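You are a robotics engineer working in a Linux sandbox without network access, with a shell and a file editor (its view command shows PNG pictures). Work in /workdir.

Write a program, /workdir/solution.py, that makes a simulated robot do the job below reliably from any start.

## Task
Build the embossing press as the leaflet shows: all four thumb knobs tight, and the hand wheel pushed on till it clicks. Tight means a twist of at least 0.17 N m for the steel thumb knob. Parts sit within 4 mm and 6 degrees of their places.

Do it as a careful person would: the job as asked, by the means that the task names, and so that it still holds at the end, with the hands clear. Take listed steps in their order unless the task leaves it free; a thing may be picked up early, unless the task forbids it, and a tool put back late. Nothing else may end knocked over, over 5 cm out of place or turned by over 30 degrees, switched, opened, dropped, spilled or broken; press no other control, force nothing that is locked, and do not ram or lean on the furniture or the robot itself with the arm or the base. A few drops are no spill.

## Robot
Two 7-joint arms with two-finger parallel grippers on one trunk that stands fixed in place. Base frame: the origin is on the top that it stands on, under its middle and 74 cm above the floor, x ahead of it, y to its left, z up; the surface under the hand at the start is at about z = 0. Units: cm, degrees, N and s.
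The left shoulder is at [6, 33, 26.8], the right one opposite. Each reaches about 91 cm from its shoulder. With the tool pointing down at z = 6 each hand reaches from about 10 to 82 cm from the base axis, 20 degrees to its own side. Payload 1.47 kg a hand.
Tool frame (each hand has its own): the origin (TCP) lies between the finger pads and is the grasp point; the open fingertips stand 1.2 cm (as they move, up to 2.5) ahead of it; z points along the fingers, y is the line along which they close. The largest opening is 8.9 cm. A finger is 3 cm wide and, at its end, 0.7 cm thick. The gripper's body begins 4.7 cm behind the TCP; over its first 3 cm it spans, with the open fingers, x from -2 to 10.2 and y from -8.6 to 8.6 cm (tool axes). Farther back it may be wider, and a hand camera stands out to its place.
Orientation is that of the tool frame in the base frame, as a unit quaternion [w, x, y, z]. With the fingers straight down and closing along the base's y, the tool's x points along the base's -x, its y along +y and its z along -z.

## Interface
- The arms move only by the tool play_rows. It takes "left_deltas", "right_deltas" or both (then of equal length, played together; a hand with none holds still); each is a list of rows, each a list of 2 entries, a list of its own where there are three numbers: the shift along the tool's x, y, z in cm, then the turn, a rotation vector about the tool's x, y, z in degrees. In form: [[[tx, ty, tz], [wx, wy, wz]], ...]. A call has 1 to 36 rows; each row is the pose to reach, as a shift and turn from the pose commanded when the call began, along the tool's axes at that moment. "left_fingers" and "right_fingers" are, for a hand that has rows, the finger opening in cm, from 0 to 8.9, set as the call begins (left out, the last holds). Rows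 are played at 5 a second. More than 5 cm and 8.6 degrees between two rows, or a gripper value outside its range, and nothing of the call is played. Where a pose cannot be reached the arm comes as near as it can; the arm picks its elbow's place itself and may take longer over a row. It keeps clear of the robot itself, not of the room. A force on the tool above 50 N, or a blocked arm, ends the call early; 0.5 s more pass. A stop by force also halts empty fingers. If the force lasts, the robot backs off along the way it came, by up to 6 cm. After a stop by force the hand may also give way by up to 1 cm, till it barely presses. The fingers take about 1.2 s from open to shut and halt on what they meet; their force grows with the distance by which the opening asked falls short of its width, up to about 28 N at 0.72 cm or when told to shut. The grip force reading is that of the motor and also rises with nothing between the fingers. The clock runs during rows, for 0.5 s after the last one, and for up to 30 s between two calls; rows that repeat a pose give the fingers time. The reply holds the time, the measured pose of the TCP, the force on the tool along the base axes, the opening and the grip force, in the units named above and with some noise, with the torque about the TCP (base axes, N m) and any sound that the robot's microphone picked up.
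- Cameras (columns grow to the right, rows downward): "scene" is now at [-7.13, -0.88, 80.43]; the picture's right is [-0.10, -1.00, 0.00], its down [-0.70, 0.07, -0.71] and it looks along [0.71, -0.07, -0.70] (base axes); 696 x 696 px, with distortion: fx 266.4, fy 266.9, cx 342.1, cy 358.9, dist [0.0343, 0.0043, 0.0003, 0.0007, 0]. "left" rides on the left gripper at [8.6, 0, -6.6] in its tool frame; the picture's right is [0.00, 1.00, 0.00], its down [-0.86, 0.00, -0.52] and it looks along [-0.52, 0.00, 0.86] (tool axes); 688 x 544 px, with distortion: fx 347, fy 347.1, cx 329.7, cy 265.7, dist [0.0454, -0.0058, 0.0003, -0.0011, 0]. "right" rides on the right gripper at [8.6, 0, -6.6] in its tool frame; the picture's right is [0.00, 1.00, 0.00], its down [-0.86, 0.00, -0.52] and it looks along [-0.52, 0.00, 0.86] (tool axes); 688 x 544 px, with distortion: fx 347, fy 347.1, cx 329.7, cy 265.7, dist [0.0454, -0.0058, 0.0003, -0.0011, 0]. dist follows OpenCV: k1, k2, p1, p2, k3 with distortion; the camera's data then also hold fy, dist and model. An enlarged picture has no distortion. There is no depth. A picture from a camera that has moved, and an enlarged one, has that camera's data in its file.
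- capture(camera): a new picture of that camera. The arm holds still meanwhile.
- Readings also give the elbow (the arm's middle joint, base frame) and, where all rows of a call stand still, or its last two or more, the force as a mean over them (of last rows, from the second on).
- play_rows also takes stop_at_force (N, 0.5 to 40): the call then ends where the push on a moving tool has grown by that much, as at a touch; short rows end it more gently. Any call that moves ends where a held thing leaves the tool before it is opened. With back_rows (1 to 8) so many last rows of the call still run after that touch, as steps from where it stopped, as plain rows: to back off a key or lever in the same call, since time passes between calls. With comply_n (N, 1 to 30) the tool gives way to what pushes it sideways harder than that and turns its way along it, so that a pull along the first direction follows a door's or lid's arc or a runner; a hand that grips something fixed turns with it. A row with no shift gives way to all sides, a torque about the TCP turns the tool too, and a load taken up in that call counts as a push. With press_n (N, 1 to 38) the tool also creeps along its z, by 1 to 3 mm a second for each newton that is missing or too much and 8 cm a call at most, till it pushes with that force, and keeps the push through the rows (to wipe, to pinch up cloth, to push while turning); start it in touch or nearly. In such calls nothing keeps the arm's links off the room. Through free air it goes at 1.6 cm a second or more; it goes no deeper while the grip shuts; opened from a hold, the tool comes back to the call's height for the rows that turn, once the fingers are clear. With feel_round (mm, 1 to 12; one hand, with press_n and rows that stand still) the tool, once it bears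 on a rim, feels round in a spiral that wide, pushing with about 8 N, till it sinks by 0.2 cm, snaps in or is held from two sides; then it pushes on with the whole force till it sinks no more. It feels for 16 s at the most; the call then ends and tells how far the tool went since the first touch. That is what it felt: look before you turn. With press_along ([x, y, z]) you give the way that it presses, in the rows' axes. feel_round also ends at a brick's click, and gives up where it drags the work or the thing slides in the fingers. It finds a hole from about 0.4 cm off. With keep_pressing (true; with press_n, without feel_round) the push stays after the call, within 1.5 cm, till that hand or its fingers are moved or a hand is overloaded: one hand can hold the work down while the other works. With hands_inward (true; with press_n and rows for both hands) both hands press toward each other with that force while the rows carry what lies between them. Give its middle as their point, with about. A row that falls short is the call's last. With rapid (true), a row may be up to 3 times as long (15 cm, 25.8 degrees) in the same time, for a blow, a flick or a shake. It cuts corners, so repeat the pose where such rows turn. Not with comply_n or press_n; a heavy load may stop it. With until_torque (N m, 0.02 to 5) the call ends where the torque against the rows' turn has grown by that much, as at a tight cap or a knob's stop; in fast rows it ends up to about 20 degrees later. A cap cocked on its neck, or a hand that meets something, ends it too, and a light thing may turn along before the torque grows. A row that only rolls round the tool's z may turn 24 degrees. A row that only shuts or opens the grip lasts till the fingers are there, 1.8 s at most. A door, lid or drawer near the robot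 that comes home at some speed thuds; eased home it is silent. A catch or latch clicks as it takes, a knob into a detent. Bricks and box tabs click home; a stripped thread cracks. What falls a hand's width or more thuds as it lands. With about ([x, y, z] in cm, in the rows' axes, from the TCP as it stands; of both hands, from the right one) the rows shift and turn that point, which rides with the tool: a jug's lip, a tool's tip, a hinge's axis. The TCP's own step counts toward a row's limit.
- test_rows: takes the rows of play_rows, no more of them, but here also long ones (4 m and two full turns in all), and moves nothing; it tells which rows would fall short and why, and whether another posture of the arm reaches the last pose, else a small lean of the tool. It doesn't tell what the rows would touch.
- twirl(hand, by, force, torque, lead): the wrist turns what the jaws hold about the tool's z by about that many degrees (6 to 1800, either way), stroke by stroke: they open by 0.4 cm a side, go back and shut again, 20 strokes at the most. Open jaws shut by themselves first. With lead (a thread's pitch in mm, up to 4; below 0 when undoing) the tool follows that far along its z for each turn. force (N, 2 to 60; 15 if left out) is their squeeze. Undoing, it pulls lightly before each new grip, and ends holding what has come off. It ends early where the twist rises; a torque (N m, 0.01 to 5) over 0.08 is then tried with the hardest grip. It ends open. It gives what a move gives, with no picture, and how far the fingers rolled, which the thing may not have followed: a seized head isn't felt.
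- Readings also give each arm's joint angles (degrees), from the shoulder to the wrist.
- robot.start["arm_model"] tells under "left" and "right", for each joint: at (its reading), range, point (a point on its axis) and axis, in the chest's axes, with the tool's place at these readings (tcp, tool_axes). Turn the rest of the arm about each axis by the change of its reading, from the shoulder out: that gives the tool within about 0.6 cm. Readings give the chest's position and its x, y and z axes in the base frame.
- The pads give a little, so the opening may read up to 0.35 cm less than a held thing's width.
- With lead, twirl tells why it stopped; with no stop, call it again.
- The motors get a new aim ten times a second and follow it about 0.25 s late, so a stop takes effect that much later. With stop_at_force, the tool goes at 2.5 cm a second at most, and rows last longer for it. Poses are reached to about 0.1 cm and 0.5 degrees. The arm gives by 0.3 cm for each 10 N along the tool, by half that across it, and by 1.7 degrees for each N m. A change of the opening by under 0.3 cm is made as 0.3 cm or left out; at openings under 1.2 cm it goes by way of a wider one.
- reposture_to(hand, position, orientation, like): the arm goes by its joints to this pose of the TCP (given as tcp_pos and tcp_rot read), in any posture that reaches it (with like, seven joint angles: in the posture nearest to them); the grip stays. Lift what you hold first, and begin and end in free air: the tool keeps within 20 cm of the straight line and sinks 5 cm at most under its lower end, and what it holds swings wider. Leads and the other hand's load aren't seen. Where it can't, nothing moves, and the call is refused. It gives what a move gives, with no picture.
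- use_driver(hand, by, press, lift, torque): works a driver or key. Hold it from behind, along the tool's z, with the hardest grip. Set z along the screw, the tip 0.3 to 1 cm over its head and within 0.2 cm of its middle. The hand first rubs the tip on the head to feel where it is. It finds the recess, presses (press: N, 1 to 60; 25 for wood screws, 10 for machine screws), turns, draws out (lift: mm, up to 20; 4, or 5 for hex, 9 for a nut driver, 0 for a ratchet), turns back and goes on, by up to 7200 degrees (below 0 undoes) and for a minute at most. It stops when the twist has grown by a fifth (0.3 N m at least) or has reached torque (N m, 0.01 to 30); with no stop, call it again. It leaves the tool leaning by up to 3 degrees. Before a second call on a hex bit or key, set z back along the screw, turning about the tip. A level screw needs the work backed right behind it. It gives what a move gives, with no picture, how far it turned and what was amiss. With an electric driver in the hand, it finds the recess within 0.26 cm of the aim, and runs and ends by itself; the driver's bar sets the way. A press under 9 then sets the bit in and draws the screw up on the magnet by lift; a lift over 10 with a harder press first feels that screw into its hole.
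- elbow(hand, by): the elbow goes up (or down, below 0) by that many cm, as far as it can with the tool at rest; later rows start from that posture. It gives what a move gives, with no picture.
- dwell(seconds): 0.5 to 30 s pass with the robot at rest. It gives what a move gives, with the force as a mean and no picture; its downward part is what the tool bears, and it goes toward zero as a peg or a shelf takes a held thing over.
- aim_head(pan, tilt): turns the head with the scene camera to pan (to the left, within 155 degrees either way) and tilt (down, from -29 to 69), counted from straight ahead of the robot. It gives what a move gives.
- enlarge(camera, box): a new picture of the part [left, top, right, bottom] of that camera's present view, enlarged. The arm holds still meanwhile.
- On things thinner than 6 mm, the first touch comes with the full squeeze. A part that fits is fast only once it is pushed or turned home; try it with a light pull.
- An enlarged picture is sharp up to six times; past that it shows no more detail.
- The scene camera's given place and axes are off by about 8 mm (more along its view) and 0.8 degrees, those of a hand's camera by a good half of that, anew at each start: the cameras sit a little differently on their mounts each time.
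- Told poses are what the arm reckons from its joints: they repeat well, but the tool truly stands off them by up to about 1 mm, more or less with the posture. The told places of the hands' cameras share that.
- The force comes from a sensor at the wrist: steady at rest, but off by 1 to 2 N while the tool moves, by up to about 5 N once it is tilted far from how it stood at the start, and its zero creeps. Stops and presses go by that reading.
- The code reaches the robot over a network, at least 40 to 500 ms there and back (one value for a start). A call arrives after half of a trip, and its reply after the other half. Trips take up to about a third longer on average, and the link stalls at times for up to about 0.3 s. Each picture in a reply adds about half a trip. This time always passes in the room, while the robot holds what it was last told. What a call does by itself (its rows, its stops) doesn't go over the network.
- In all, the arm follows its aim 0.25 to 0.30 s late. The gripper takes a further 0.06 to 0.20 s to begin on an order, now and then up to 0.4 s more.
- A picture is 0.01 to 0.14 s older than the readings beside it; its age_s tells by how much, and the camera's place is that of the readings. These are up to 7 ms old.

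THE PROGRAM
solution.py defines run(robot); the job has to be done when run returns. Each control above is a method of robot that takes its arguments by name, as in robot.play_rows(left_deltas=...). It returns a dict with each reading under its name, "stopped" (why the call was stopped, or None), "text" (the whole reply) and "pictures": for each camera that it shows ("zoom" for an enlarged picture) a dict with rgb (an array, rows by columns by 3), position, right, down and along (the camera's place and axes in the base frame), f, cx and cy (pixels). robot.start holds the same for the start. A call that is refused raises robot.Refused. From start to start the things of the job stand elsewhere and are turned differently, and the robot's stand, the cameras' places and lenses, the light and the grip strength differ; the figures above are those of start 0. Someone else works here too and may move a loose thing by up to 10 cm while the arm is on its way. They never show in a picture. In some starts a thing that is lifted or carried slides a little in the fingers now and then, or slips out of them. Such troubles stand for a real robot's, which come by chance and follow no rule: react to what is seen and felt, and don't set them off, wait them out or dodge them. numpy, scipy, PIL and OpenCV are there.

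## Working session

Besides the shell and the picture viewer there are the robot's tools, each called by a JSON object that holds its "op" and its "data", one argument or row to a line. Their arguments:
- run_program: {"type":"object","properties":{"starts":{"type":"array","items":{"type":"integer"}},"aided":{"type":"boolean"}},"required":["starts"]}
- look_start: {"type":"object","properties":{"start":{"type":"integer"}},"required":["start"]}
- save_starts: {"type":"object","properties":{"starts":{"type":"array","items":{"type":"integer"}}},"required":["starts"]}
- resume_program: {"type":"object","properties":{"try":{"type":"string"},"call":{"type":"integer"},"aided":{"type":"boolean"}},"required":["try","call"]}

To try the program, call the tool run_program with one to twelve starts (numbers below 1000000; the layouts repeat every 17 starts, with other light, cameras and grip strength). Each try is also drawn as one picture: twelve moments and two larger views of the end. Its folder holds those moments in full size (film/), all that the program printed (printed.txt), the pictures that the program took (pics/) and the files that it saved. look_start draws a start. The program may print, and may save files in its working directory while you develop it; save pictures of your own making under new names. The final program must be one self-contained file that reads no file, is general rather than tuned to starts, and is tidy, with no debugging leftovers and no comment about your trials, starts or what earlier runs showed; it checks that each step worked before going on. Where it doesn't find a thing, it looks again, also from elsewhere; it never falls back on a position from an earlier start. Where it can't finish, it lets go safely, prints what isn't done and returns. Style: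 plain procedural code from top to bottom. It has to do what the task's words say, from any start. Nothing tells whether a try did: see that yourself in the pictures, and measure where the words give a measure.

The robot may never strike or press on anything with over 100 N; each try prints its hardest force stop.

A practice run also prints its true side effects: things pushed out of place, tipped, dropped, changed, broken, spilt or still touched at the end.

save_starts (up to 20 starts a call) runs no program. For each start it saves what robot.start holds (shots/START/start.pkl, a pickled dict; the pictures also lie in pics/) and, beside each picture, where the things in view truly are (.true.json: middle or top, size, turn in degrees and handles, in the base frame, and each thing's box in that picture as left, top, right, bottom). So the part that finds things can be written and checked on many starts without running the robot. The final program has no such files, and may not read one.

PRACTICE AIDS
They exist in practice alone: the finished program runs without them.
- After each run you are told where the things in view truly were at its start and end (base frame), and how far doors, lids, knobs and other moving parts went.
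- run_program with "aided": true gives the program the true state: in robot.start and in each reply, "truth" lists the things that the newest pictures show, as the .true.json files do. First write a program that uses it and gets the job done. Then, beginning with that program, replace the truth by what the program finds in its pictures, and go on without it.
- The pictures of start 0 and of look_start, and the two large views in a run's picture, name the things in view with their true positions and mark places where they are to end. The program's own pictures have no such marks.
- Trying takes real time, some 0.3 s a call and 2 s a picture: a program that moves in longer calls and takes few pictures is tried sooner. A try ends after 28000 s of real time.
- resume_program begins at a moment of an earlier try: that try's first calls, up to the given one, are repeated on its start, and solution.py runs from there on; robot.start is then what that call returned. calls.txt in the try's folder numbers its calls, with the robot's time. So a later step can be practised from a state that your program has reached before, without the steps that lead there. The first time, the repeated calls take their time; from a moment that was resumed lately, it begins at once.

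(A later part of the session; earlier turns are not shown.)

{"op": "run_program", "data": {
  "starts": [119,120,121,122,123,124,125,126,127,128,129,130],
  "aided": true
}}

```text
start 119: the program ran to its end; ended at 1548 s after 616 calls; force stops 0; side effects: none; picture: runs/026_start119/film.png
truly, at the start (base frame, cm): lower bearing block middle [55.0, -16.5, 2.8], turned 90.0 degrees; tall bearing block middle [55.0, -22.5, 3.2], turned 90.0 degrees; pressure block middle [55.0, -28.5, 2.1], turned 90.0 degrees; feed table middle [57.0, -5.5, 3.7], turned 90.0 degrees; lower bearing block middle [55.0, 20.5, 2.8], turned 90.0 degrees; tall bearing block middle [55.0, 26.5, 3.2], turned 90.0 degrees; pressure block middle [55.0, 32.5, 2.1], turned 90.0 degrees; feed table middle [57.0, 9.5, 3.7], turned 90.0 degrees; steel roller middle [44.1, -25.2, 3.9], turned 180.0 degrees; rubber roller middle [37.1, -24.4, 3.9], turned 180.0 degrees; press bridge middle [36.0, 25.5, 3.2], turned 90.0 degrees; gear guard middle [55.0, -34.5, 5.5], turned 90.0 degrees; steel thumb knob middle [45.5, 18.5, 2.4], turned 90.0 degrees; steel thumb knob middle [45.5, 24.1, 2.4], turned 90.0 degrees; steel thumb knob middle [45.5, 29.7, 2.4], turned 90.0 degrees; steel thumb knob middle [45.5, 35.3, 2.4], turned 90.0 degrees
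truly, at the end (base frame, cm): lower bearing block middle [41.6, -4.6, 4.0], turned 90.0 degrees; tall bearing block middle [41.6, -4.6, 7.0], turned 90.0 degrees; pressure block middle [41.6, -4.6, 9.3], turned 90.0 degrees; feed table middle [46.0, 3.1, 4.9], turned 90.0 degrees; lower bearing block middle [41.6, 11.0, 4.0], turned 90.0 degrees; tall bearing block middle [41.6, 11.0, 7.0], turned 90.0 degrees; pressure block middle [41.4, 10.9, 9.3], turned 90.0 degrees; feed table middle [36.8, 3.2, 4.9], turned 90.0 degrees; steel roller middle [41.6, 2.5, 4.7], turned 180.0 degrees; rubber roller middle [41.6, 3.2, 8.1], turned 180.0 degrees; press bridge middle [41.5, 3.2, 11.6], turned 90.0 degrees; gear guard middle [41.5, -7.2, 6.7], turned 90.0 degrees; steel thumb knob middle [38.9, -4.6, 11.5], turned 133.0 degrees; steel thumb knob middle [44.1, -4.6, 11.5], turned 175.0 degrees; steel thumb knob middle [38.9, 11.0, 11.5], turned -165.0 degrees; steel thumb knob middle [44.1, 11.0, 11.5], turned -160.0 degrees
TIGHT (-2.6, -7.8, 8) [134.0] [133.0] Mz 0.01 rolled 14.4
TIGHT (2.6, -7.8, 8) [177.0] [175.0] Mz -0.07 rolled 2.4
TIGHT (2.6, 7.8, 8) [-160.0] [-160.0] Mz 0.13 rolled 1.3
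TIGHT (-2.6, 7.8, 8) [-165.0] [-165.0] Mz -0.07 rolled 7.0
The press is built.
calls 616 real 3622 cpu 54

start 120: the program ran to its end; ended at 1956 s after 786 calls; force stops 0; side effects: none; picture: runs/026_start120/film.png
truly, at the start (base frame, cm): lower bearing block middle [55.0, -26.5, 2.8], turned 90.0 degrees; tall bearing block middle [55.0, -32.5, 3.2], turned 90.0 degrees; pressure block middle [55.0, -38.5, 2.1], turned 90.0 degrees; feed table middle [57.0, -15.5, 3.7], turned 90.0 degrees; lower bearing block middle [55.0, 10.5, 2.8], turned 90.0 degrees; tall bearing block middle [55.0, 16.5, 3.2], turned 90.0 degrees; pressure block middle [55.0, 22.5, 2.1], turned 90.0 degrees; feed table middle [57.0, -0.5, 3.7], turned 90.0 degrees; steel roller middle [44.1, -35.2, 3.9], turned 180.0 degrees; rubber roller middle [37.1, -34.4, 3.9], turned 180.0 degrees; press bridge middle [36.0, 15.5, 3.2], turned 90.0 degrees; gear guard middle [55.0, -44.5, 5.5], turned 90.0 degrees; steel thumb knob middle [45.5, 8.5, 2.4], turned 90.0 degrees; steel thumb knob middle [45.5, 14.1, 2.4], turned 90.0 degrees; steel thumb knob middle [45.5, 19.7, 2.4], turned 90.0 degrees; steel thumb knob middle [45.5, 25.3, 2.4], turned 90.0 degrees
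truly, at the end (base frame, cm): lower bearing block middle [41.5, -14.7, 4.0], turned 90.0 degrees; tall bearing block middle [41.5, -14.7, 7.0], turned 90.0 degrees; pressure block middle [41.5, -14.7, 9.3], turned 90.0 degrees; feed table middle [36.9, -6.8, 4.9], turned 89.0 degrees; lower bearing block middle [41.6, 1.0, 4.0], turned 90.0 degrees; tall bearing block middle [41.6, 1.0, 7.0], turned 90.0 degrees; pressure block middle [41.5, 0.9, 9.3], turned 90.0 degrees; feed table middle [46.1, -6.9, 4.9], turned -90.0 degrees; steel roller middle [41.6, -7.4, 4.7], turned -180.0 degrees; press bridge middle [41.5, -6.9, 11.6], turned 90.0 degrees; gear guard middle [41.5, -17.2, 6.7], turned 90.0 degrees; steel thumb knob middle [38.9, -14.6, 11.5], turned 141.0 degrees; steel thumb knob middle [44.1, -14.6, 11.5], turned 133.0 degrees; steel thumb knob middle [38.9, 1.0, 11.5], turned 173.0 degrees; steel thumb knob middle [44.1, 1.0, 11.5], turned 136.0 degrees; hand wheel middle [41.6, 3.7, 8.1], turned 0.0 degrees
feed table: the part slipped out of the fingers
tall block: the part slipped out of the fingers
TIGHT (2.6, 7.8, 8) [136.0] [136.0] Mz 0.04 rolled 0.5
TIGHT (2.6, -7.8, 8) [133.0] [132.0] Mz -0.12 rolled 0.6
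TIGHT (-2.6, -7.8, 8) [141.0] [141.0] Mz 0.11 rolled 14.1
TIGHT (-2.6, 7.8, 8) [176.0] [173.0] Mz 0.0 rolled 13.7
The press is built.
calls 786 real 3917 cpu 133

start 121: the program ran to its end; ended at 1503 s after 669 calls; force stops 0; side effects: none; picture: runs/026_start121/film.png
truly, at the start (base frame, cm): lower bearing block middle [55.0, -16.5, 2.8], turned 90.0 degrees; tall bearing block middle [55.0, -22.5, 3.2], turned 90.0 degrees; pressure block middle [55.0, -28.5, 2.1], turned 90.0 degrees; feed table middle [57.0, -5.5, 3.7], turned 90.0 degrees; lower bearing block middle [55.0, 20.5, 2.8], turned 90.0 degrees; tall bearing block middle [55.0, 26.5, 3.2], turned 90.0 degrees; pressure block middle [55.0, 32.5, 2.1], turned 90.0 degrees; feed table middle [57.0, 9.5, 3.7], turned 90.0 degrees; steel roller middle [44.1, -25.2, 3.9], turned 180.0 degrees; rubber roller middle [37.1, -24.4, 3.9], turned 180.0 degrees; press bridge middle [36.0, 25.5, 3.2], turned 90.0 degrees; gear guard middle [55.0, -34.5, 5.5], turned 90.0 degrees; steel thumb knob middle [45.5, 18.5, 2.4], turned 90.0 degrees; steel thumb knob middle [45.5, 24.1, 2.4], turned 90.0 degrees; steel thumb knob middle [45.5, 29.7, 2.4], turned 90.0 degrees; steel thumb knob middle [45.5, 35.3, 2.4], turned 90.0 degrees
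truly, at the end (base frame, cm): lower bearing block middle [41.5, -4.6, 4.0], turned 90.0 degrees; tall bearing block middle [41.5, -4.6, 7.0], turned 90.0 degrees; pressure block middle [41.5, -4.6, 9.3], turned 90.0 degrees; feed table middle [46.1, 3.1, 4.9], turned 90.0 degrees; lower bearing block middle [41.5, 11.0, 4.0], turned 90.0 degrees; tall bearing block middle [41.6, 11.0, 7.0], turned 90.0 degrees; pressure block middle [41.6, 10.9, 9.3], turned 90.0 degrees; feed table middle [36.9, 3.1, 4.9], turned 90.0 degrees; steel roller middle [41.6, 2.6, 4.7], turned 180.0 degrees; press bridge middle [41.5, 3.2, 11.6], turned 90.0 degrees; gear guard middle [41.5, -7.2, 6.7], turned 90.0 degrees; steel thumb knob middle [38.9, -4.6, 11.5], turned 133.0 degrees; steel thumb knob middle [44.1, -4.6, 11.5], turned 137.0 degrees; steel thumb knob middle [38.9, 11.0, 11.5], turned -177.0 degrees; steel thumb knob middle [44.1, 11.0, 11.5], turned -166.0 degrees; hand wheel middle [41.6, 13.7, 8.1], turned 0.0 degrees
tall block: the part slipped out of the fingers
TIGHT (2.6, 7.8, 8) [-166.0] [-166.0] Mz 0.02 rolled 7.6
TIGHT (-2.6, 7.8, 8) [-177.0] [-177.0] Mz -0.12 rolled 0.6
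TIGHT (-2.6, -7.8, 8) [133.0] [133.0] Mz 0.03 rolled 0.5
TIGHT (2.6, -7.8, 8) [137.0] [137.0] Mz 0.0 rolled 14.4
The press is built.
calls 669 real 3510 cpu 71

start 122: the program ran to its end; ended at 1382 s after 619 calls; force stops 0; side effects: none; picture: runs/026_start122/film.png
truly, at the start (base frame, cm): lower bearing block middle [55.0, -16.5, 2.8], turned 90.0 degrees; tall bearing block middle [55.0, -22.5, 3.2], turned 90.0 degrees; pressure block middle [55.0, -28.5, 2.1], turned 90.0 degrees; feed table middle [57.0, -5.5, 3.7], turned 90.0 degrees; lower bearing block middle [55.0, 20.5, 2.8], turned 90.0 degrees; tall bearing block middle [55.0, 26.5, 3.2], turned 90.0 degrees; pressure block middle [55.0, 32.5, 2.1], turned 90.0 degrees; feed table middle [57.0, 9.5, 3.7], turned 90.0 degrees; steel roller middle [44.1, -25.2, 3.9], turned 180.0 degrees; rubber roller middle [37.1, -24.4, 3.9], turned 180.0 degrees; press bridge middle [36.0, 25.5, 3.2], turned 90.0 degrees; gear guard middle [55.0, -34.5, 5.5], turned 90.0 degrees; steel thumb knob middle [45.5, 18.5, 2.4], turned 90.0 degrees; steel thumb knob middle [45.5, 24.1, 2.4], turned 90.0 degrees; steel thumb knob middle [45.5, 29.7, 2.4], turned 90.0 degrees; steel thumb knob middle [45.5, 35.3, 2.4], turned 90.0 degrees
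truly, at the end (base frame, cm): lower bearing block middle [41.6, -4.6, 4.0], turned 90.0 degrees; tall bearing block middle [41.6, -4.5, 7.0], turned 90.0 degrees; pressure block middle [41.5, -4.5, 9.3], turned 90.0 degrees; feed table middle [46.1, 3.2, 4.9], turned 91.0 degrees; lower bearing block middle [41.6, 11.0, 4.0], turned 89.0 degrees; tall bearing block middle [41.6, 11.0, 7.0], turned 90.0 degrees; pressure block middle [41.5, 11.1, 9.3], turned 90.0 degrees; feed table middle [36.9, 3.2, 4.9], turned 90.0 degrees; steel roller middle [41.6, 2.5, 4.7], turned 180.0 degrees; press bridge middle [41.6, 3.1, 11.6], turned 90.0 degrees; gear guard middle [41.5, -7.2, 6.7], turned 90.0 degrees; steel thumb knob middle [38.9, -4.6, 11.5], turned 125.0 degrees; steel thumb knob middle [44.1, -4.6, 11.5], turned 174.0 degrees; steel thumb knob middle [38.9, 11.0, 11.5], turned -161.0 degrees; steel thumb knob middle [44.1, 11.0, 11.5], turned 159.0 degrees; hand wheel middle [41.6, 13.8, 8.1], turned 0.0 degrees
TIGHT (2.6, 7.8, 8) [159.0] [159.0] Mz -0.08 rolled -0.2
TIGHT (-2.6, -7.8, 8) [125.0] [125.0] Mz -0.07 rolled -0.0
TIGHT (2.6, -7.8, 8) [174.0] [174.0] Mz 0.07 rolled 0.8
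TIGHT (-2.6, 7.8, 8) [-161.0] [-161.0] Mz 0.16 rolled 2.2
The press is built.
calls 619 real 3086 cpu 53

start 123: the program ran to its end; ended at 1391 s after 620 calls; force stops 0; side effects: none; picture: runs/026_start123/film.png
truly, at the start (base frame, cm): lower bearing block middle [55.0, -26.5, 2.8], turned 90.0 degrees; tall bearing block middle [55.0, -32.5, 3.2], turned 90.0 degrees; pressure block middle [55.0, -38.5, 2.1], turned 90.0 degrees; feed table middle [57.0, -15.5, 3.7], turned 90.0 degrees; lower bearing block middle [55.0, 10.5, 2.8], turned 90.0 degrees; tall bearing block middle [55.0, 16.5, 3.2], turned 90.0 degrees; pressure block middle [55.0, 22.5, 2.1], turned 90.0 degrees; feed table middle [57.0, -0.5, 3.7], turned 90.0 degrees; steel roller middle [44.1, -35.2, 3.9], turned 180.0 degrees; rubber roller middle [37.1, -34.4, 3.9], turned 180.0 degrees; press bridge middle [36.0, 15.5, 3.2], turned 90.0 degrees; gear guard middle [55.0, -44.5, 5.5], turned 90.0 degrees; steel thumb knob middle [45.5, 8.5, 2.4], turned 90.0 degrees; steel thumb knob middle [45.5, 14.1, 2.4], turned 90.0 degrees; steel thumb knob middle [45.5, 19.7, 2.4], turned 90.0 degrees; steel thumb knob middle [45.5, 25.3, 2.4], turned 90.0 degrees
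truly, at the end (base frame, cm): lower bearing block middle [41.6, -14.6, 4.0], turned 90.0 degrees; tall bearing block middle [41.5, -14.6, 7.0], turned 90.0 degrees; pressure block middle [41.5, -14.7, 9.3], turned 90.0 degrees; feed table middle [46.1, -6.9, 4.9], turned 90.0 degrees; lower bearing block middle [41.6, 0.9, 4.0], turned 90.0 degrees; tall bearing block middle [41.6, 1.0, 7.0], turned 90.0 degrees; pressure block middle [41.6, 0.9, 9.3], turned 90.0 degrees; feed table middle [36.9, -6.8, 4.9], turned 90.0 degrees; steel roller middle [41.6, -7.5, 4.7], turned 180.0 degrees; press bridge middle [41.6, -6.9, 11.6], turned 90.0 degrees; gear guard middle [41.6, -17.2, 6.7], turned 90.0 degrees; steel thumb knob middle [38.9, -14.6, 11.5], turned 136.0 degrees; steel thumb knob middle [44.1, -14.6, 11.5], turned 126.0 degrees; steel thumb knob middle [38.9, 1.0, 11.5], turned 138.0 degrees; steel thumb knob middle [44.1, 1.0, 11.5], turned -179.0 degrees; hand wheel middle [41.5, 3.7, 8.1], turned 0.0 degrees
TIGHT (-2.6, 7.8, 8) [138.0] [138.0] Mz 0.04 rolled 0.9
TIGHT (-2.6, -7.8, 8) [136.0] [136.0] Mz -0.08 rolled 0.8
TIGHT (2.6, -7.8, 8) [127.0] [126.0] Mz 0.01 rolled 1.7
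TIGHT (2.6, 7.8, 8) [-178.0] [-179.0] Mz 0.05 rolled 14.2
The press is built.
calls 620 real 3405 cpu 55

start 124: the program ran to its end; ended at 1507 s after 686 calls; force stops 0; side effects: none; picture: runs/026_start124/film.png
truly, at the start (base frame, cm): lower bearing block middle [55.0, -26.5, 2.8], turned 90.0 degrees; tall bearing block middle [55.0, -32.5, 3.2], turned 90.0 degrees; pressure block middle [55.0, -38.5, 2.1], turned 90.0 degrees; feed table middle [57.0, -15.5, 3.7], turned 90.0 degrees; lower bearing block middle [55.0, 10.5, 2.8], turned 90.0 degrees; tall bearing block middle [55.0, 16.5, 3.2], turned 90.0 degrees; pressure block middle [55.0, 22.5, 2.1], turned 90.0 degrees; feed table middle [57.0, -0.5, 3.7], turned 90.0 degrees; steel roller middle [44.1, -35.2, 3.9], turned 180.0 degrees; rubber roller middle [37.1, -34.4, 3.9], turned 180.0 degrees; press bridge middle [36.0, 15.5, 3.2], turned 90.0 degrees; gear guard middle [55.0, -44.5, 5.5], turned 90.0 degrees; steel thumb knob middle [45.5, 8.5, 2.4], turned 90.0 degrees; steel thumb knob middle [45.5, 14.1, 2.4], turned 90.0 degrees; steel thumb knob middle [45.5, 19.7, 2.4], turned 90.0 degrees; steel thumb knob middle [45.5, 25.3, 2.4], turned 90.0 degrees
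truly, at the end (base frame, cm): lower bearing block middle [41.5, -14.6, 4.0], turned 90.0 degrees; tall bearing block middle [41.5, -14.7, 7.0], turned 90.0 degrees; pressure block middle [41.4, -14.7, 9.3], turned 90.0 degrees; feed table middle [46.1, -6.9, 4.9], turned 90.0 degrees; lower bearing block middle [41.6, 1.0, 4.0], turned 90.0 degrees; tall bearing block middle [41.5, 1.0, 7.0], turned 90.0 degrees; pressure block middle [41.5, 0.9, 9.3], turned 90.0 degrees; feed table middle [36.9, -6.8, 4.9], turned 89.0 degrees; steel roller middle [41.6, -7.3, 4.7], turned 180.0 degrees; press bridge middle [41.5, -6.9, 11.6], turned 90.0 degrees; gear guard middle [41.5, -17.2, 6.7], turned 90.0 degrees; steel thumb knob middle [38.9, -14.6, 11.5], turned 131.0 degrees; steel thumb knob middle [44.1, -14.6, 11.5], turned 136.0 degrees; steel thumb knob middle [38.9, 1.0, 11.5], turned -175.0 degrees; steel thumb knob middle [44.1, 1.0, 11.5], turned 178.0 degrees; hand wheel middle [41.6, 3.6, 8.1], turned 0.0 degrees
tall block: the part slipped out of the fingers
gear guard: the part slipped out of the fingers
TIGHT (2.6, 7.8, 8) [178.0] [178.0] Mz 0.08 rolled 14.5
TIGHT (-2.6, 7.8, 8) [-175.0] [-175.0] Mz -0.12 rolled 14.2
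TIGHT (2.6, -7.8, 8) [136.0] [136.0] Mz -0.09 rolled 0.6
TIGHT (-2.6, -7.8, 8) [131.0] [131.0] Mz -0.02 rolled 0.2
The press is built.
calls 686 real 3595 cpu 67

start 125: the program ran to its end; ended at 1853 s after 744 calls; force stops 0; side effects: none; picture: runs/026_start125/film.png
truly, at the start (base frame, cm): lower bearing block middle [55.0, -16.5, 2.8], turned 90.0 degrees; tall bearing block middle [55.0, -22.5, 3.2], turned 90.0 degrees; pressure block middle [55.0, -28.5, 2.1], turned 90.0 degrees; feed table middle [57.0, -5.5, 3.7], turned 90.0 degrees; lower bearing block middle [55.0, 20.5, 2.8], turned 90.0 degrees; tall bearing block middle [55.0, 26.5, 3.2], turned 90.0 degrees; pressure block middle [55.0, 32.5, 2.1], turned 90.0 degrees; feed table middle [57.0, 9.5, 3.7], turned 90.0 degrees; steel roller middle [44.1, -25.2, 3.9], turned 180.0 degrees; rubber roller middle [37.1, -24.4, 3.9], turned 180.0 degrees; press bridge middle [36.0, 25.5, 3.2], turned 90.0 degrees; gear guard middle [55.0, -34.5, 5.5], turned 90.0 degrees; steel thumb knob middle [45.5, 18.5, 2.4], turned 90.0 degrees; steel thumb knob middle [45.5, 24.1, 2.4], turned 90.0 degrees; steel thumb knob middle [45.5, 29.7, 2.4], turned 90.0 degrees; steel thumb knob middle [45.5, 35.3, 2.4], turned 90.0 degrees
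truly, at the end (base frame, cm): lower bearing block middle [41.5, -4.6, 4.0], turned 90.0 degrees; tall bearing block middle [41.6, -4.6, 7.0], turned 90.0 degrees; pressure block middle [41.5, -4.6, 9.3], turned 90.0 degrees; feed table middle [46.1, 3.2, 4.9], turned 90.0 degrees; lower bearing block middle [41.4, 10.9, 4.0], turned 90.0 degrees; tall bearing block middle [41.5, 11.0, 7.0], turned 90.0 degrees; pressure block middle [41.4, 10.9, 9.3], turned 90.0 degrees; feed table middle [36.9, 3.2, 4.9], turned 90.0 degrees; steel roller middle [41.5, 2.5, 4.7], turned -180.0 degrees; press bridge middle [41.5, 3.1, 11.6], turned 90.0 degrees; gear guard middle [41.6, -7.2, 6.7], turned 90.0 degrees; steel thumb knob middle [38.9, -4.6, 11.5], turned 133.0 degrees; steel thumb knob middle [44.1, -4.6, 11.5], turned -161.0 degrees; steel thumb knob middle [38.9, 11.0, 11.5], turned -164.0 degrees; steel thumb knob middle [44.1, 11.0, 11.5], turned -166.0 degrees; hand wheel middle [41.6, 13.7, 8.1], turned 180.0 degrees
thumb knob: the part slipped out of the fingers
hand wheel: the part slipped out of the fingers
TIGHT (-2.6, 7.8, 8) [-164.0] [-164.0] Mz 0.15 rolled 5.7
TIGHT (2.6, -7.8, 8) [-161.0] [-161.0] Mz 0.22 rolled 2.7
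TIGHT (-2.6, -7.8, 8) [134.0] [133.0] Mz -0.01 rolled 0.3
TIGHT (2.6, 7.8, 8) [-166.0] [-166.0] Mz 0.05 rolled 7.6
The press is built.
calls 744 real 3929 cpu 88

start 126: the program ran to its end; ended at 1697 s after 650 calls; force stops 0; side effects: none; picture: runs/026_start126/film.png
truly, at the start (base frame, cm): lower bearing block middle [55.0, -16.5, 2.8], turned 90.0 degrees; tall bearing block middle [55.0, -22.5, 3.2], turned 90.0 degrees; pressure block middle [55.0, -28.5, 2.1], turned 90.0 degrees; feed table middle [57.0, -5.5, 3.7], turned 90.0 degrees; lower bearing block middle [55.0, 20.5, 2.8], turned 90.0 degrees; tall bearing block middle [55.0, 26.5, 3.2], turned 90.0 degrees; pressure block middle [55.0, 32.5, 2.1], turned 90.0 degrees; feed table middle [57.0, 9.5, 3.7], turned 90.0 degrees; steel roller middle [44.1, -25.2, 3.9], turned 180.0 degrees; rubber roller middle [37.1, -24.4, 3.9], turned 180.0 degrees; press bridge middle [36.0, 25.5, 3.2], turned 90.0 degrees; gear guard middle [55.0, -34.5, 5.5], turned 90.0 degrees; steel thumb knob middle [45.5, 18.5, 2.4], turned 90.0 degrees; steel thumb knob middle [45.5, 24.1, 2.4], turned 90.0 degrees; steel thumb knob middle [45.5, 29.7, 2.4], turned 90.0 degrees; steel thumb knob middle [45.5, 35.3, 2.4], turned 90.0 degrees
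truly, at the end (base frame, cm): lower bearing block middle [41.6, -4.6, 4.0], turned 90.0 degrees; tall bearing block middle [41.5, -4.7, 7.0], turned 90.0 degrees; pressure block middle [41.6, -4.6, 9.3], turned 90.0 degrees; feed table middle [46.1, 3.2, 4.9], turned 90.0 degrees; lower bearing block middle [41.6, 11.0, 4.0], turned 90.0 degrees; tall bearing block middle [41.6, 10.9, 7.0], turned 90.0 degrees; pressure block middle [41.5, 10.9, 9.3], turned 90.0 degrees; feed table middle [36.9, 3.1, 4.9], turned 90.0 degrees; steel roller middle [41.6, 2.6, 4.7], turned -180.0 degrees; press bridge middle [41.6, 3.1, 11.6], turned 90.0 degrees; gear guard middle [41.6, -7.2, 6.7], turned 90.0 degrees; steel thumb knob middle [38.9, -4.6, 11.5], turned 134.0 degrees; steel thumb knob middle [44.1, -4.6, 11.5], turned 172.0 degrees; steel thumb knob middle [38.9, 11.0, 11.5], turned -177.0 degrees; steel thumb knob middle [44.1, 11.0, 11.5], turned -164.0 degrees; hand wheel middle [41.6, 13.7, 8.1], turned 0.0 degrees
feed table: the part slipped out of the fingers
thumb knob: the part slipped out of the fingers
TIGHT (2.6, 7.8, 8) [-164.0] [-164.0] Mz 0.06 rolled 5.2
TIGHT (-2.6, 7.8, 8) [-177.0] [-177.0] Mz -0.09 rolled 14.4
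TIGHT (2.6, -7.8, 8) [175.0] [172.0] Mz 0.01 rolled 3.2
TIGHT (-2.6, -7.8, 8) [134.0] [134.0] Mz -0.09 rolled 0.6
The press is built.
calls 650 real 3577 cpu 65

start 127: the program ran to its end; ended at 1375 s after 610 calls; force stops 0; side effects: none; picture: runs/026_start127/film.png
truly, at the start (base frame, cm): lower bearing block middle [55.0, -26.5, 2.8], turned 90.0 degrees; tall bearing block middle [55.0, -32.5, 3.2], turned 90.0 degrees; pressure block middle [55.0, -38.5, 2.1], turned 90.0 degrees; feed table middle [57.0, -15.5, 3.7], turned 90.0 degrees; lower bearing block middle [55.0, 10.5, 2.8], turned 90.0 degrees; tall bearing block middle [55.0, 16.5, 3.2], turned 90.0 degrees; pressure block middle [55.0, 22.5, 2.1], turned 90.0 degrees; feed table middle [57.0, -0.5, 3.7], turned 90.0 degrees; steel roller middle [44.1, -35.2, 3.9], turned 180.0 degrees; rubber roller middle [37.1, -34.4, 3.9], turned 180.0 degrees; press bridge middle [36.0, 15.5, 3.2], turned 90.0 degrees; gear guard middle [55.0, -44.5, 5.5], turned 90.0 degrees; steel thumb knob middle [45.5, 8.5, 2.4], turned 90.0 degrees; steel thumb knob middle [45.5, 14.1, 2.4], turned 90.0 degrees; steel thumb knob middle [45.5, 19.7, 2.4], turned 90.0 degrees; steel thumb knob middle [45.5, 25.3, 2.4], turned 90.0 degrees
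truly, at the end (base frame, cm): lower bearing block middle [41.6, -14.7, 4.0], turned 90.0 degrees; tall bearing block middle [41.6, -14.7, 7.0], turned 90.0 degrees; pressure block middle [41.5, -14.7, 9.3], turned 91.0 degrees; feed table middle [46.1, -6.9, 4.9], turned 90.0 degrees; lower bearing block middle [41.6, 1.0, 4.0], turned 90.0 degrees; tall bearing block middle [41.6, 1.0, 7.0], turned 90.0 degrees; pressure block middle [41.5, 0.9, 9.3], turned 90.0 degrees; feed table middle [36.9, -6.8, 4.9], turned 90.0 degrees; steel roller middle [41.6, -7.6, 4.7], turned -180.0 degrees; press bridge middle [41.6, -6.9, 11.6], turned 90.0 degrees; gear guard middle [41.5, -17.2, 6.7], turned 90.0 degrees; steel thumb knob middle [38.9, -14.6, 11.5], turned 127.0 degrees; steel thumb knob middle [44.1, -14.6, 11.5], turned 128.0 degrees; steel thumb knob middle [38.9, 1.0, 11.5], turned 176.0 degrees; steel thumb knob middle [44.1, 1.0, 11.5], turned 125.0 degrees; hand wheel middle [41.6, 3.7, 8.1], turned 0.0 degrees
TIGHT (2.6, 7.8, 8) [127.0] [125.0] Mz 0.01 rolled 14.0
TIGHT (-2.6, 7.8, 8) [177.0] [176.0] Mz -0.15 rolled 1.1
TIGHT (2.6, -7.8, 8) [128.0] [128.0] Mz -0.24 rolled 0.5
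TIGHT (-2.6, -7.8, 8) [127.0] [127.0] Mz -0.08 rolled -0.1
The press is built.
calls 610 real 3264 cpu 54

start 128: the program ran to its end; ended at 1560 s after 707 calls; force stops 0; side effects: none; picture: runs/026_start128/film.png
truly, at the start (base frame, cm): lower bearing block middle [55.0, -6.5, 2.8], turned 90.0 degrees; tall bearing block middle [55.0, -12.5, 3.2], turned 90.0 degrees; pressure block middle [55.0, -18.5, 2.1], turned 90.0 degrees; feed table middle [57.0, 4.5, 3.7], turned 90.0 degrees; lower bearing block middle [55.0, 30.5, 2.8], turned 90.0 degrees; tall bearing block middle [55.0, 36.5, 3.2], turned 90.0 degrees; pressure block middle [55.0, 42.5, 2.1], turned 90.0 degrees; feed table middle [57.0, 19.5, 3.7], turned 90.0 degrees; steel roller middle [44.1, -15.2, 3.9], turned 180.0 degrees; rubber roller middle [37.1, -14.4, 3.9], turned 180.0 degrees; press bridge middle [36.0, 35.5, 3.2], turned 90.0 degrees; gear guard middle [55.0, -24.5, 5.5], turned 90.0 degrees; steel thumb knob middle [45.5, 28.5, 2.4], turned 90.0 degrees; steel thumb knob middle [45.5, 34.1, 2.4], turned 90.0 degrees; steel thumb knob middle [45.5, 39.7, 2.4], turned 90.0 degrees; steel thumb knob middle [45.5, 45.3, 2.4], turned 90.0 degrees
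truly, at the end (base frame, cm): lower bearing block middle [41.5, 5.4, 4.0], turned 90.0 degrees; tall bearing block middle [41.6, 5.4, 7.0], turned 90.0 degrees; pressure block middle [41.5, 5.4, 9.3], turned 89.0 degrees; feed table middle [46.1, 13.2, 4.9], turned 90.0 degrees; lower bearing block middle [41.5, 20.9, 4.0], turned 90.0 degrees; tall bearing block middle [41.6, 21.0, 7.0], turned 90.0 degrees; pressure block middle [41.6, 20.9, 9.3], turned 90.0 degrees; feed table middle [37.0, 13.2, 4.9], turned 90.0 degrees; steel roller middle [41.5, 12.5, 4.7], turned 180.0 degrees; rubber roller middle [41.5, 13.2, 8.1], turned 180.0 degrees; press bridge middle [41.6, 13.1, 11.6], turned 90.0 degrees; gear guard middle [41.5, 2.8, 6.7], turned 90.0 degrees; steel thumb knob middle [38.9, 5.4, 11.5], turned 143.0 degrees; steel thumb knob middle [44.1, 5.4, 11.5], turned 142.0 degrees; steel thumb knob middle [38.9, 21.0, 11.5], turned -151.0 degrees; steel thumb knob middle [44.1, 21.0, 11.5], turned 162.0 degrees
tall block: the part slipped out of the fingers
tall block: the part slipped out of the fingers
thumb knob: the part slipped out of the fingers
TIGHT (2.6, -7.8, 8) [142.0] [142.0] Mz 0.04 rolled 14.3
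TIGHT (-2.6, 7.8, 8) [-145.0] [-151.0] Mz 0.21 rolled 13.9
TIGHT (2.6, 7.8, 8) [162.0] [162.0] Mz -0.15 rolled -0.1
TIGHT (-2.6, -7.8, 8) [143.0] [143.0] Mz 0.04 rolled 13.3
The press is built.
calls 707 real 3549 cpu 72

start 129: the program ran to its end; ended at 1455 s after 645 calls; force stops 0; side effects: none; picture: runs/026_start129/film.png
truly, at the start (base frame, cm): lower bearing block middle [55.0, -26.5, 2.8], turned 90.0 degrees; tall bearing block middle [55.0, -32.5, 3.2], turned 90.0 degrees; pressure block middle [55.0, -38.5, 2.1], turned 90.0 degrees; feed table middle [57.0, -15.5, 3.7], turned 90.0 degrees; lower bearing block middle [55.0, 10.5, 2.8], turned 90.0 degrees; tall bearing block middle [55.0, 16.5, 3.2], turned 90.0 degrees; pressure block middle [55.0, 22.5, 2.1], turned 90.0 degrees; feed table middle [57.0, -0.5, 3.7], turned 90.0 degrees; steel roller middle [44.1, -35.2, 3.9], turned 180.0 degrees; rubber roller middle [37.1, -34.4, 3.9], turned 180.0 degrees; press bridge middle [36.0, 15.5, 3.2], turned 90.0 degrees; gear guard middle [55.0, -44.5, 5.5], turned 90.0 degrees; steel thumb knob middle [45.5, 8.5, 2.4], turned 90.0 degrees; steel thumb knob middle [45.5, 14.1, 2.4], turned 90.0 degrees; steel thumb knob middle [45.5, 19.7, 2.4], turned 90.0 degrees; steel thumb knob middle [45.5, 25.3, 2.4], turned 90.0 degrees
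truly, at the end (base frame, cm): lower bearing block middle [41.5, -14.7, 4.0], turned 90.0 degrees; tall bearing block middle [41.5, -14.7, 7.0], turned 90.0 degrees; pressure block middle [41.5, -14.6, 9.3], turned 90.0 degrees; feed table middle [46.1, -6.9, 4.9], turned 90.0 degrees; lower bearing block middle [41.5, 0.9, 4.0], turned 90.0 degrees; tall bearing block middle [41.6, 0.9, 7.0], turned 90.0 degrees; pressure block middle [41.5, 0.9, 9.3], turned 90.0 degrees; feed table middle [36.9, -6.8, 4.9], turned 90.0 degrees; steel roller middle [41.6, -7.6, 4.7], turned 180.0 degrees; press bridge middle [41.5, -6.8, 11.6], turned 90.0 degrees; gear guard middle [41.5, -17.2, 6.7], turned 90.0 degrees; steel thumb knob middle [38.9, -14.6, 11.5], turned 131.0 degrees; steel thumb knob middle [44.1, -14.6, 11.5], turned 163.0 degrees; steel thumb knob middle [38.9, 1.0, 11.5], turned -174.0 degrees; steel thumb knob middle [44.1, 1.0, 11.5], turned 172.0 degrees; hand wheel middle [41.6, 3.7, 8.1], turned 0.0 degrees
TIGHT (-2.6, -7.8, 8) [132.0] [131.0] Mz -0.03 rolled 0.5
TIGHT (-2.6, 7.8, 8) [-174.0] [-174.0] Mz 0.12 rolled 14.0
TIGHT (2.6, 7.8, 8) [173.0] [172.0] Mz -0.04 rolled 14.0
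TIGHT (2.6, -7.8, 8) [163.0] [163.0] Mz -0.14 rolled -0.5
The press is built.
calls 645 real 3569 cpu 64

start 130: the program ran to its end; ended at 1428 s after 607 calls; force stops 0; side effects: none; picture: runs/026_start130/film.png
truly, at the start (base frame, cm): lower bearing block middle [55.0, -16.5, 2.8], turned 90.0 degrees; tall bearing block middle [55.0, -22.5, 3.2], turned 90.0 degrees; pressure block middle [55.0, -28.5, 2.1], turned 90.0 degrees; feed table middle [57.0, -5.5, 3.7], turned 90.0 degrees; lower bearing block middle [55.0, 20.5, 2.8], turned 90.0 degrees; tall bearing block middle [55.0, 26.5, 3.2], turned 90.0 degrees; pressure block middle [55.0, 32.5, 2.1], turned 90.0 degrees; feed table middle [57.0, 9.5, 3.7], turned 90.0 degrees; steel roller middle [44.1, -25.2, 3.9], turned 180.0 degrees; rubber roller middle [37.1, -24.4, 3.9], turned 180.0 degrees; press bridge middle [36.0, 25.5, 3.2], turned 90.0 degrees; gear guard middle [55.0, -34.5, 5.5], turned 90.0 degrees; steel thumb knob middle [45.5, 18.5, 2.4], turned 90.0 degrees; steel thumb knob middle [45.5, 24.1, 2.4], turned 90.0 degrees; steel thumb knob middle [45.5, 29.7, 2.4], turned 90.0 degrees; steel thumb knob middle [45.5, 35.3, 2.4], turned 90.0 degrees
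truly, at the end (base frame, cm): lower bearing block middle [41.6, -4.6, 4.0], turned 90.0 degrees; tall bearing block middle [41.5, -4.6, 7.0], turned 90.0 degrees; pressure block middle [41.5, -4.6, 9.3], turned 90.0 degrees; feed table middle [46.1, 3.1, 4.9], turned 90.0 degrees; lower bearing block middle [41.5, 10.9, 4.0], turned 90.0 degrees; tall bearing block middle [41.6, 11.0, 7.0], turned 90.0 degrees; pressure block middle [41.5, 10.9, 9.3], turned 90.0 degrees; feed table middle [37.0, 3.2, 4.9], turned 90.0 degrees; steel roller middle [41.6, 2.5, 4.7], turned -180.0 degrees; press bridge middle [41.5, 3.1, 11.6], turned 90.0 degrees; gear guard middle [41.5, -7.2, 6.7], turned 90.0 degrees; steel thumb knob middle [38.9, -4.6, 11.5], turned 134.0 degrees; steel thumb knob middle [44.1, -4.6, 11.5], turned 134.0 degrees; steel thumb knob middle [38.9, 11.0, 11.5], turned -159.0 degrees; steel thumb knob middle [44.1, 11.0, 11.5], turned -166.0 degrees; hand wheel middle [41.6, 13.7, 8.1], turned 0.0 degrees
TIGHT (2.6, 7.8, 8) [-166.0] [-166.0] Mz 0.08 rolled 7.3
TIGHT (-2.6, 7.8, 8) [-159.0] [-159.0] Mz 0.1 rolled 0.6
TIGHT (2.6, -7.8, 8) [136.0] [134.0] Mz 0.02 rolled 14.2
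TIGHT (-2.6, -7.8, 8) [135.0] [134.0] Mz 0.03 rolled 0.3
The press is built.
calls 607 real 3392 cpu 54
```

```bash
cd /workdir/runs; grep -c leant 026*/log.txt | tr '\n' ' '; echo; grep -E "twirl|> attempt thumb" 026_start128/log.txt | sed -E 's/ rel\[[^]]*\]//; s/ j\[.*el\[[^]]*\]//; s/by=210 force=15 torque=0.25 lead=1.25//' | cut -c1-260 | head -50; grep -B3 -A1 "torque=0.18" 026_start128/log.txt | sed -E 's/ j\[.*el\[[^]]*\]//' | cut -c1-230
```

```text
026_start119/log.txt:0 026_start120/log.txt:0 026_start121/log.txt:0 026_start122/log.txt:0 026_start123/log.txt:0 026_start124/log.txt:0 026_start125/log.txt:0 026_start126/log.txt:0 026_start127/log.txt:0 026_start128/log.txt:0 026_start129/log.txt:0 026_start130/log.txt:0 
> attempt thumb knob (-2.6, -7.8, 8) STATE 349
  #373 t623 l twirl  -> [38.99  5.43 14.4 ] F[-0.1  0.2  0. ] M[-0.03 -0.01 -0.01] w3.52 g0.0 fingers rolled: 210.0 | strokes: 2
  #376 t637 l twirl  -> [38.89  5.39 14.36] F[ 0.   0.2 -0.1] M[-0.02  0.   -0.01] w3.76 g0.1 fingers rolled: 210.0 | strokes: 2
  #379 t652 l twirl  -> [38.93  5.38 14.2 ] F[-0.1  0.1 -0.1] M[-0.01 -0.02 -0.01] w3.76 g0.1 fingers rolled: 210.0 | strokes: 2
  #382 t666 l twirl  -> [38.9   5.38 14.17] F[ 0.   0.4 -0.1] M[-0.05  0.   -0.02] w3.52 g0.0 fingers rolled: 210.0 | strokes: 2
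  #385 t681 l twirl  -> [39.02  5.46 14.17] F[-0.2  0.3  0. ] M[-0.04 -0.03 -0.01] w3.76 g0.0 fingers rolled: 210.0 | strokes: 2
  #388 t695 l twirl  -> [38.85  5.32 14.09] F[-0.2  0.3 -0.1] M[-0.04 -0.02 -0.01] w3.76 g0.0 fingers rolled: 210.0 | strokes: 2
  #391 t710 l twirl  -> [39.    5.45 14.07] F[ 0.   0.3 -0.1] M[-0.04  0.01 -0.01] w3.52 g0.0 fingers rolled: 210.0 | strokes: 2
  #394 t724 l twirl  -> [38.88  5.35 13.92] F[ 0.1  0.4 -0.2] M[-0.06  0.01 -0.01] w3.76 g0.0 fingers rolled: 210.0 | strokes: 2
  #397 t738 l twirl  -> [38.95  5.4  13.92] F[-0.1  0.4  0. ] M[-0.06 -0.02 -0.01] w3.76 g0.1 fingers rolled: 210.0 | strokes: 2
  #400 t757 l twirl  -> [38.91  5.36 13.84] F[ 0.1  0.2 -0.2] M[-0.03  0.01 -0.02] w3.6 g0.1 fingers rolled: 30.0 | strokes: 2 | stopped: the twist at the wrist rose to the torque asked for
> attempt thumb knob (2.6, -7.8, 8) STATE 415
  #441 t833 l twirl  -> [44.17  5.43 14.37] F[ 0.1  0.4 -0.5] M[-0.06  0.02 -0.01] w3.64 g0.0 fingers rolled: 210.0 | strokes: 2
  #444 t847 l twirl  -> [44.08  5.38 14.28] F[ 0.   0.5 -0.1] M[-0.07  0.   -0.02] w3.76 g0.1 fingers rolled: 210.0 | strokes: 2
  #447 t861 l twirl  -> [44.12  5.4  14.23] F[ 0.   0.5 -0.2] M[-0.07  0.   -0.01] w3.76 g0.1 fingers rolled: 210.0 | strokes: 2
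  #450 t876 l twirl  -> [44.14  5.4  14.17] F[-0.1  0.2  0. ] M[-0.02 -0.01 -0.02] w3.52 g0.0 fingers rolled: 210.0 | strokes: 2
  #453 t890 l twirl  -> [44.09  5.37 14.08] F[ 0.   0.5 -0.3] M[-0.07  0.   -0.02] w3.76 g0.0 fingers rolled: 210.0 | strokes: 2
  #456 t905 l twirl  -> [44.13  5.45 14.02] F[-0.1  0.1 -0.3] M[-0.02 -0.02 -0.02] w3.76 g0.1 fingers rolled: 210.0 | strokes: 2
  #459 t919 l twirl  -> [44.12  5.4  13.95] F[ 0.1  0.2 -0.1] M[-0.03  0.02 -0.02] w3.52 g0.1 fingers rolled: 210.0 | strokes: 2
  #462 t933 l twirl  -> [44.05  5.33 13.85] F[ 0.1  0.2 -0.2] M[-0.03  0.02 -0.03] w3.76 g0.0 fingers rolled: 210.0 | strokes: 2
  #465 t947 l twirl  -> [44.18  5.45 13.79] F[-0.1  0.1 -0.5] M[-0.01 -0.01 -0.02] w3.76 g0.1 fingers rolled: 210.0 | strokes: 2
  #468 t966 l twirl  -> [44.1   5.35 13.78] F[ 0.1  0.3 -0.4] M[-0.05  0.02 -0.02] w3.6 g0.0 fingers rolled: 30.0 | strokes: 2 | stopped: the twist at the wrist rose to the torque asked for
> attempt thumb knob (-2.6, 7.8, 8) STATE 471
  #497 t1024 l twirl  -> [38.86 20.92 14.33] F[-0.1  0.2 -0.2] M[-0.03 -0.01 -0.03] w3.76 g0.1 fingers rolled: 210.0 | strokes: 2
  #500 t1038 l twirl  -> [38.94 20.99 14.25] F[ 0.2  0.1 -0.1] M[ 0.    0.03 -0.02] w3.8 g0.1 fingers rolled: 210.0 | strokes: 2
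  #503 t1053 l twirl  -> [38.94 21.02 14.2 ] F[ 0.1  0.3 -0.2] M[-0.04  0.02 -0.02] w3.52 g0.0 fingers rolled: 210.0 | strokes: 2
  #506 t1067 l twirl  -> [38.92 20.98 14.11] F[-0.1  0.2 -0.2] M[-0.03 -0.01 -0.02] w3.76 g0.1 fingers rolled: 210.0 | strokes: 2
  #509 t1081 l twirl  -> [38.94 21.03 14.08] F[-0.3  0.5 -0.4] M[-0.06 -0.04 -0.03] w3.8 g0.1 fingers rolled: 210.0 | strokes: 2
  #512 t1096 l twirl  -> [38.9  20.95 14.  ] F[ 0.   0.2 -0.2] M[-0.02  0.01 -0.02] w3.52 g0.1 fingers rolled: 210.0 | strokes: 2
  #515 t1110 l twirl  -> [38.95 21.02 13.95] F[-0.1  0.1 -0.1] M[ 0.   -0.01 -0.02] w3.76 g0.2 fingers rolled: 210.0 | strokes: 2
  #518 t1124 l twirl  -> [38.88 20.95 13.85] F[ 0.1  0.1 -0.3] M[-0.01  0.02 -0.02] w3.8 g0.1 fingers rolled: 210.0 | strokes: 2
  #521 t1138 l twirl  -> [38.92 20.99 13.8 ] F[0.  0.2 0. ] M[-0.01  0.   -0.03] w3.52 g0.0 fingers rolled: 210.0 | strokes: 2
  #524 t1158 l twirl  -> [38.9  20.95 13.76] F[-0.1  0.2 -0.1] M[-0.02 -0.01 -0.03] w3.72 g0.2 fingers rolled: 37.0 | strokes: 2 | stopped: the twist at the wrist rose to the torque asked for
> attempt thumb knob (2.6, 7.8, 8) STATE 527
> attempt thumb knob (2.6, 7.8, 8) STATE 549
  #575 t1254 l twirl  -> [44.08 20.9  14.38] F[0.3 0.3 0.1] M[-0.03  0.05 -0.02] w3.6 g0.0 fingers rolled: 210.0 | strokes: 2
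  #578 t1268 l twirl  -> [44.22 21.12 14.39] F[ 0.1  0.1 -0.2] M[ 0.01  0.03 -0.02] w3.8 g0.1 fingers rolled: 210.0 | strokes: 2
  #581 t1282 l twirl  -> [44.05 20.86 14.31] F[ 0.   0.2 -0.1] M[-0.01  0.01 -0.03] w3.72 g0.0 fingers rolled: 210.0 | strokes: 2
  #584 t1297 l twirl  -> [44.21 21.11 14.23] F[ 0.   0.1 -0.1] M[ 0.    0.01 -0.02] w3.6 g0.1 fingers rolled: 210.0 | strokes: 2
  #587 t1311 l twirl  -> [44.05 20.88 14.18] F[-0.1  0.2  0.2] M[-0.01  0.   -0.03] w3.8 g0.1 fingers rolled: 210.0 | strokes: 2
  #590 t1325 l twirl  -> [44.19 21.1  14.19] F[ 0.2  0.  -0.1] M[ 0.02  0.05 -0.02] w3.69 g0.1 fingers rolled: 210.0 | strokes: 2
  #593 t1340 l twirl  -> [44.09 20.92 14.1 ] F[ 0.   0.1 -0.2] M[ 0.    0.   -0.03] w3.72 g0.0 fingers rolled: 210.0 | strokes: 2
  #596 t1354 l twirl  -> [44.13 21.02 14.05] F[ 0.   0.2 -0.1] M[-0.02  0.   -0.02] w3.8 g0.0 fingers rolled: 210.0 | strokes: 2
  #599 t1368 l twirl  -> [44.19 20.99 13.98] F[0.2 0.  0.2] M[ 0.02  0.04 -0.03] w3.69 g0.0 fingers rolled: 210.0 | strokes: 2
  #602 t1388 l twirl  -> [44.15 20.97 13.97] F[-0.2  0.1  0. ] M[ 0.   -0.02 -0.02] w3.64 g0.0 fingers rolled: 41.0 | strokes: 2 | stopped: the twist at the wrist rose to the torque asked for
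#669 l capture
#670 t1487 l  deltas=7 -> [44.21  5.5  13.74] rel[ 0.   0.  -0.1] F[-0.3  0.   0. ] M[ 0.   -0.04 -0.02] w3.56 g0.1 e[0.04 0.01 0.  ]
#671 t1489 l  deltas=4 fingers=1.2 -> [44.21  5.38 13.74] rel[-0.1 -0.1 -0.2] F[ 1.  -2.5  0.3] M[-0.14 -0.03  0.  ] w2.48 g28.0 e[ 0.04 -0.11  0.  ]
#672 t1497 l  deltas=36 torque=0.18 -> [44.18  5.37 13.77] rel[ -0.1  -0.2 -14.3] F[ 0.6 -3.   0. ] M[-0.04  0.01  0.04] w2.32 g27.4 e[ 0.01 -0.12  0.03]
#673 t1499 l  deltas=4 fingers=3.6 -> [44.19  5.48 13.78] rel[ -0.1  -0.2 -14.3] F[-0.2  0.1 -0.1] M[ 0.   -0.02 -0.02] w3.52 g0.2 e[0.01 0.11 0.01]
--
#679 l capture
#680 t1508 l  deltas=7 -> [38.92 21.12 13.76] rel[0.  0.1 0. ] F[-0.4  0.1  0.1] M[-0.01 -0.05 -0.02] w3.52 g0.1 e[0.01 0.05 0.02]
#681 t1510 l  deltas=4 fingers=1.2 -> [38.91 21.01 13.74] rel[-0.1  0.   0.1] F[-0.5 -2.9  0. ] M[-0.2   0.02 -0.06] w2.44 g27.9 e[ 0.   -0.07 -0.  ]
#682 t1522 l  deltas=36 torque=0.18 -> [38.95 21.02 13.74] rel[ -0.1  -0.2 -13.9] F[ 0.6 -3.1  0. ] M[ 0.1  -0.05  0.15] w2.48 g28.5 e[ 0.04 -0.06 -0.  ]
#683 t1523 l  deltas=3 fingers=3.6 -> [38.94 21.09 13.77] rel[ -0.1  -0.2 -14.5] F[ 0.   0.3 -0.1] M[-0.04  0.   -0.03] w3.6 g0.0 e[-0.01  0.07  0.03]
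--
#689 l capture
#690 t1530 l  deltas=7 -> [44.09 21.08 13.76] rel[ 0.   0.  -0.1] F[-0.1  0.1  0.1] M[-0.02 -0.02 -0.02] w3.6 g0.0 e[-0.02 -0.01  0.02]
#691 t1532 l  deltas=4 fingers=1.2 -> [44.08 21.01 13.74] rel[-0.1  0.   0.1] F[-0.5 -2.9  0.1] M[ 0.14 -0.1   0.19] w2.36 g28.1 e[-0.02 -0.08 -0.  ]
#692 t1533 l  deltas=36 torque=0.18 -> [44.08 21.01 13.73] rel[-0.2  0.   0.1] F[-0.3 -1.2  0.2] M[-0.14  0.04  0.04] w2.36 g28.2 e[-0.02 -0.08 -0.01] | stopped in row 3 (left hand): the torque grew by the amount asked; the comman
#693 t1535 l  deltas=3 fingers=3.6 -> [44.08 21.02 13.73] rel[-0.2  0.   0.2] F[ 0.   0.  -0.2] M[ 0.01  0.01 -0.03] w3.56 g0.0 e[0.   0.01 0.  ]
--
#699 l capture
#700 t1541 l  deltas=7 -> [38.99  5.45 13.76] rel[ 0.1 -0.1  0. ] F[-0.1  0.4  0. ] M[-0.05  0.   -0.03] w3.56 g0.2 e[ 0.02 -0.02  0.02]
#701 t1543 l  deltas=4 fingers=1.2 -> [38.99  5.41 13.77] rel[-0.  -0.1  0. ] F[ 0.4 -2.1 -0.1] M[-0.14  0.04 -0.07] w2.48 g27.8 e[ 0.02 -0.06  0.03]
#702 t1553 l  deltas=36 torque=0.18 -> [39.03  5.4  13.78] rel[ -0.2  -0.2 -13.3] F[-0.7 -0.5  1.5] M[ 0.18  0.11 -0.03] w2.32 g28.1 e[ 0.06 -0.07  0.04] | stopped in row 35 (left hand): the torque grew by the amount asked; the co
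#703 t1555 l  deltas=4 fingers=3.6 -> [39.04  5.39 13.77] rel[ -0.1  -0.2 -13.3] F[-0.1  0.2  0.2] M[-0.02  0.   -0.02] w3.64 g0.1 e[ 0.01 -0.01 -0.01]
```

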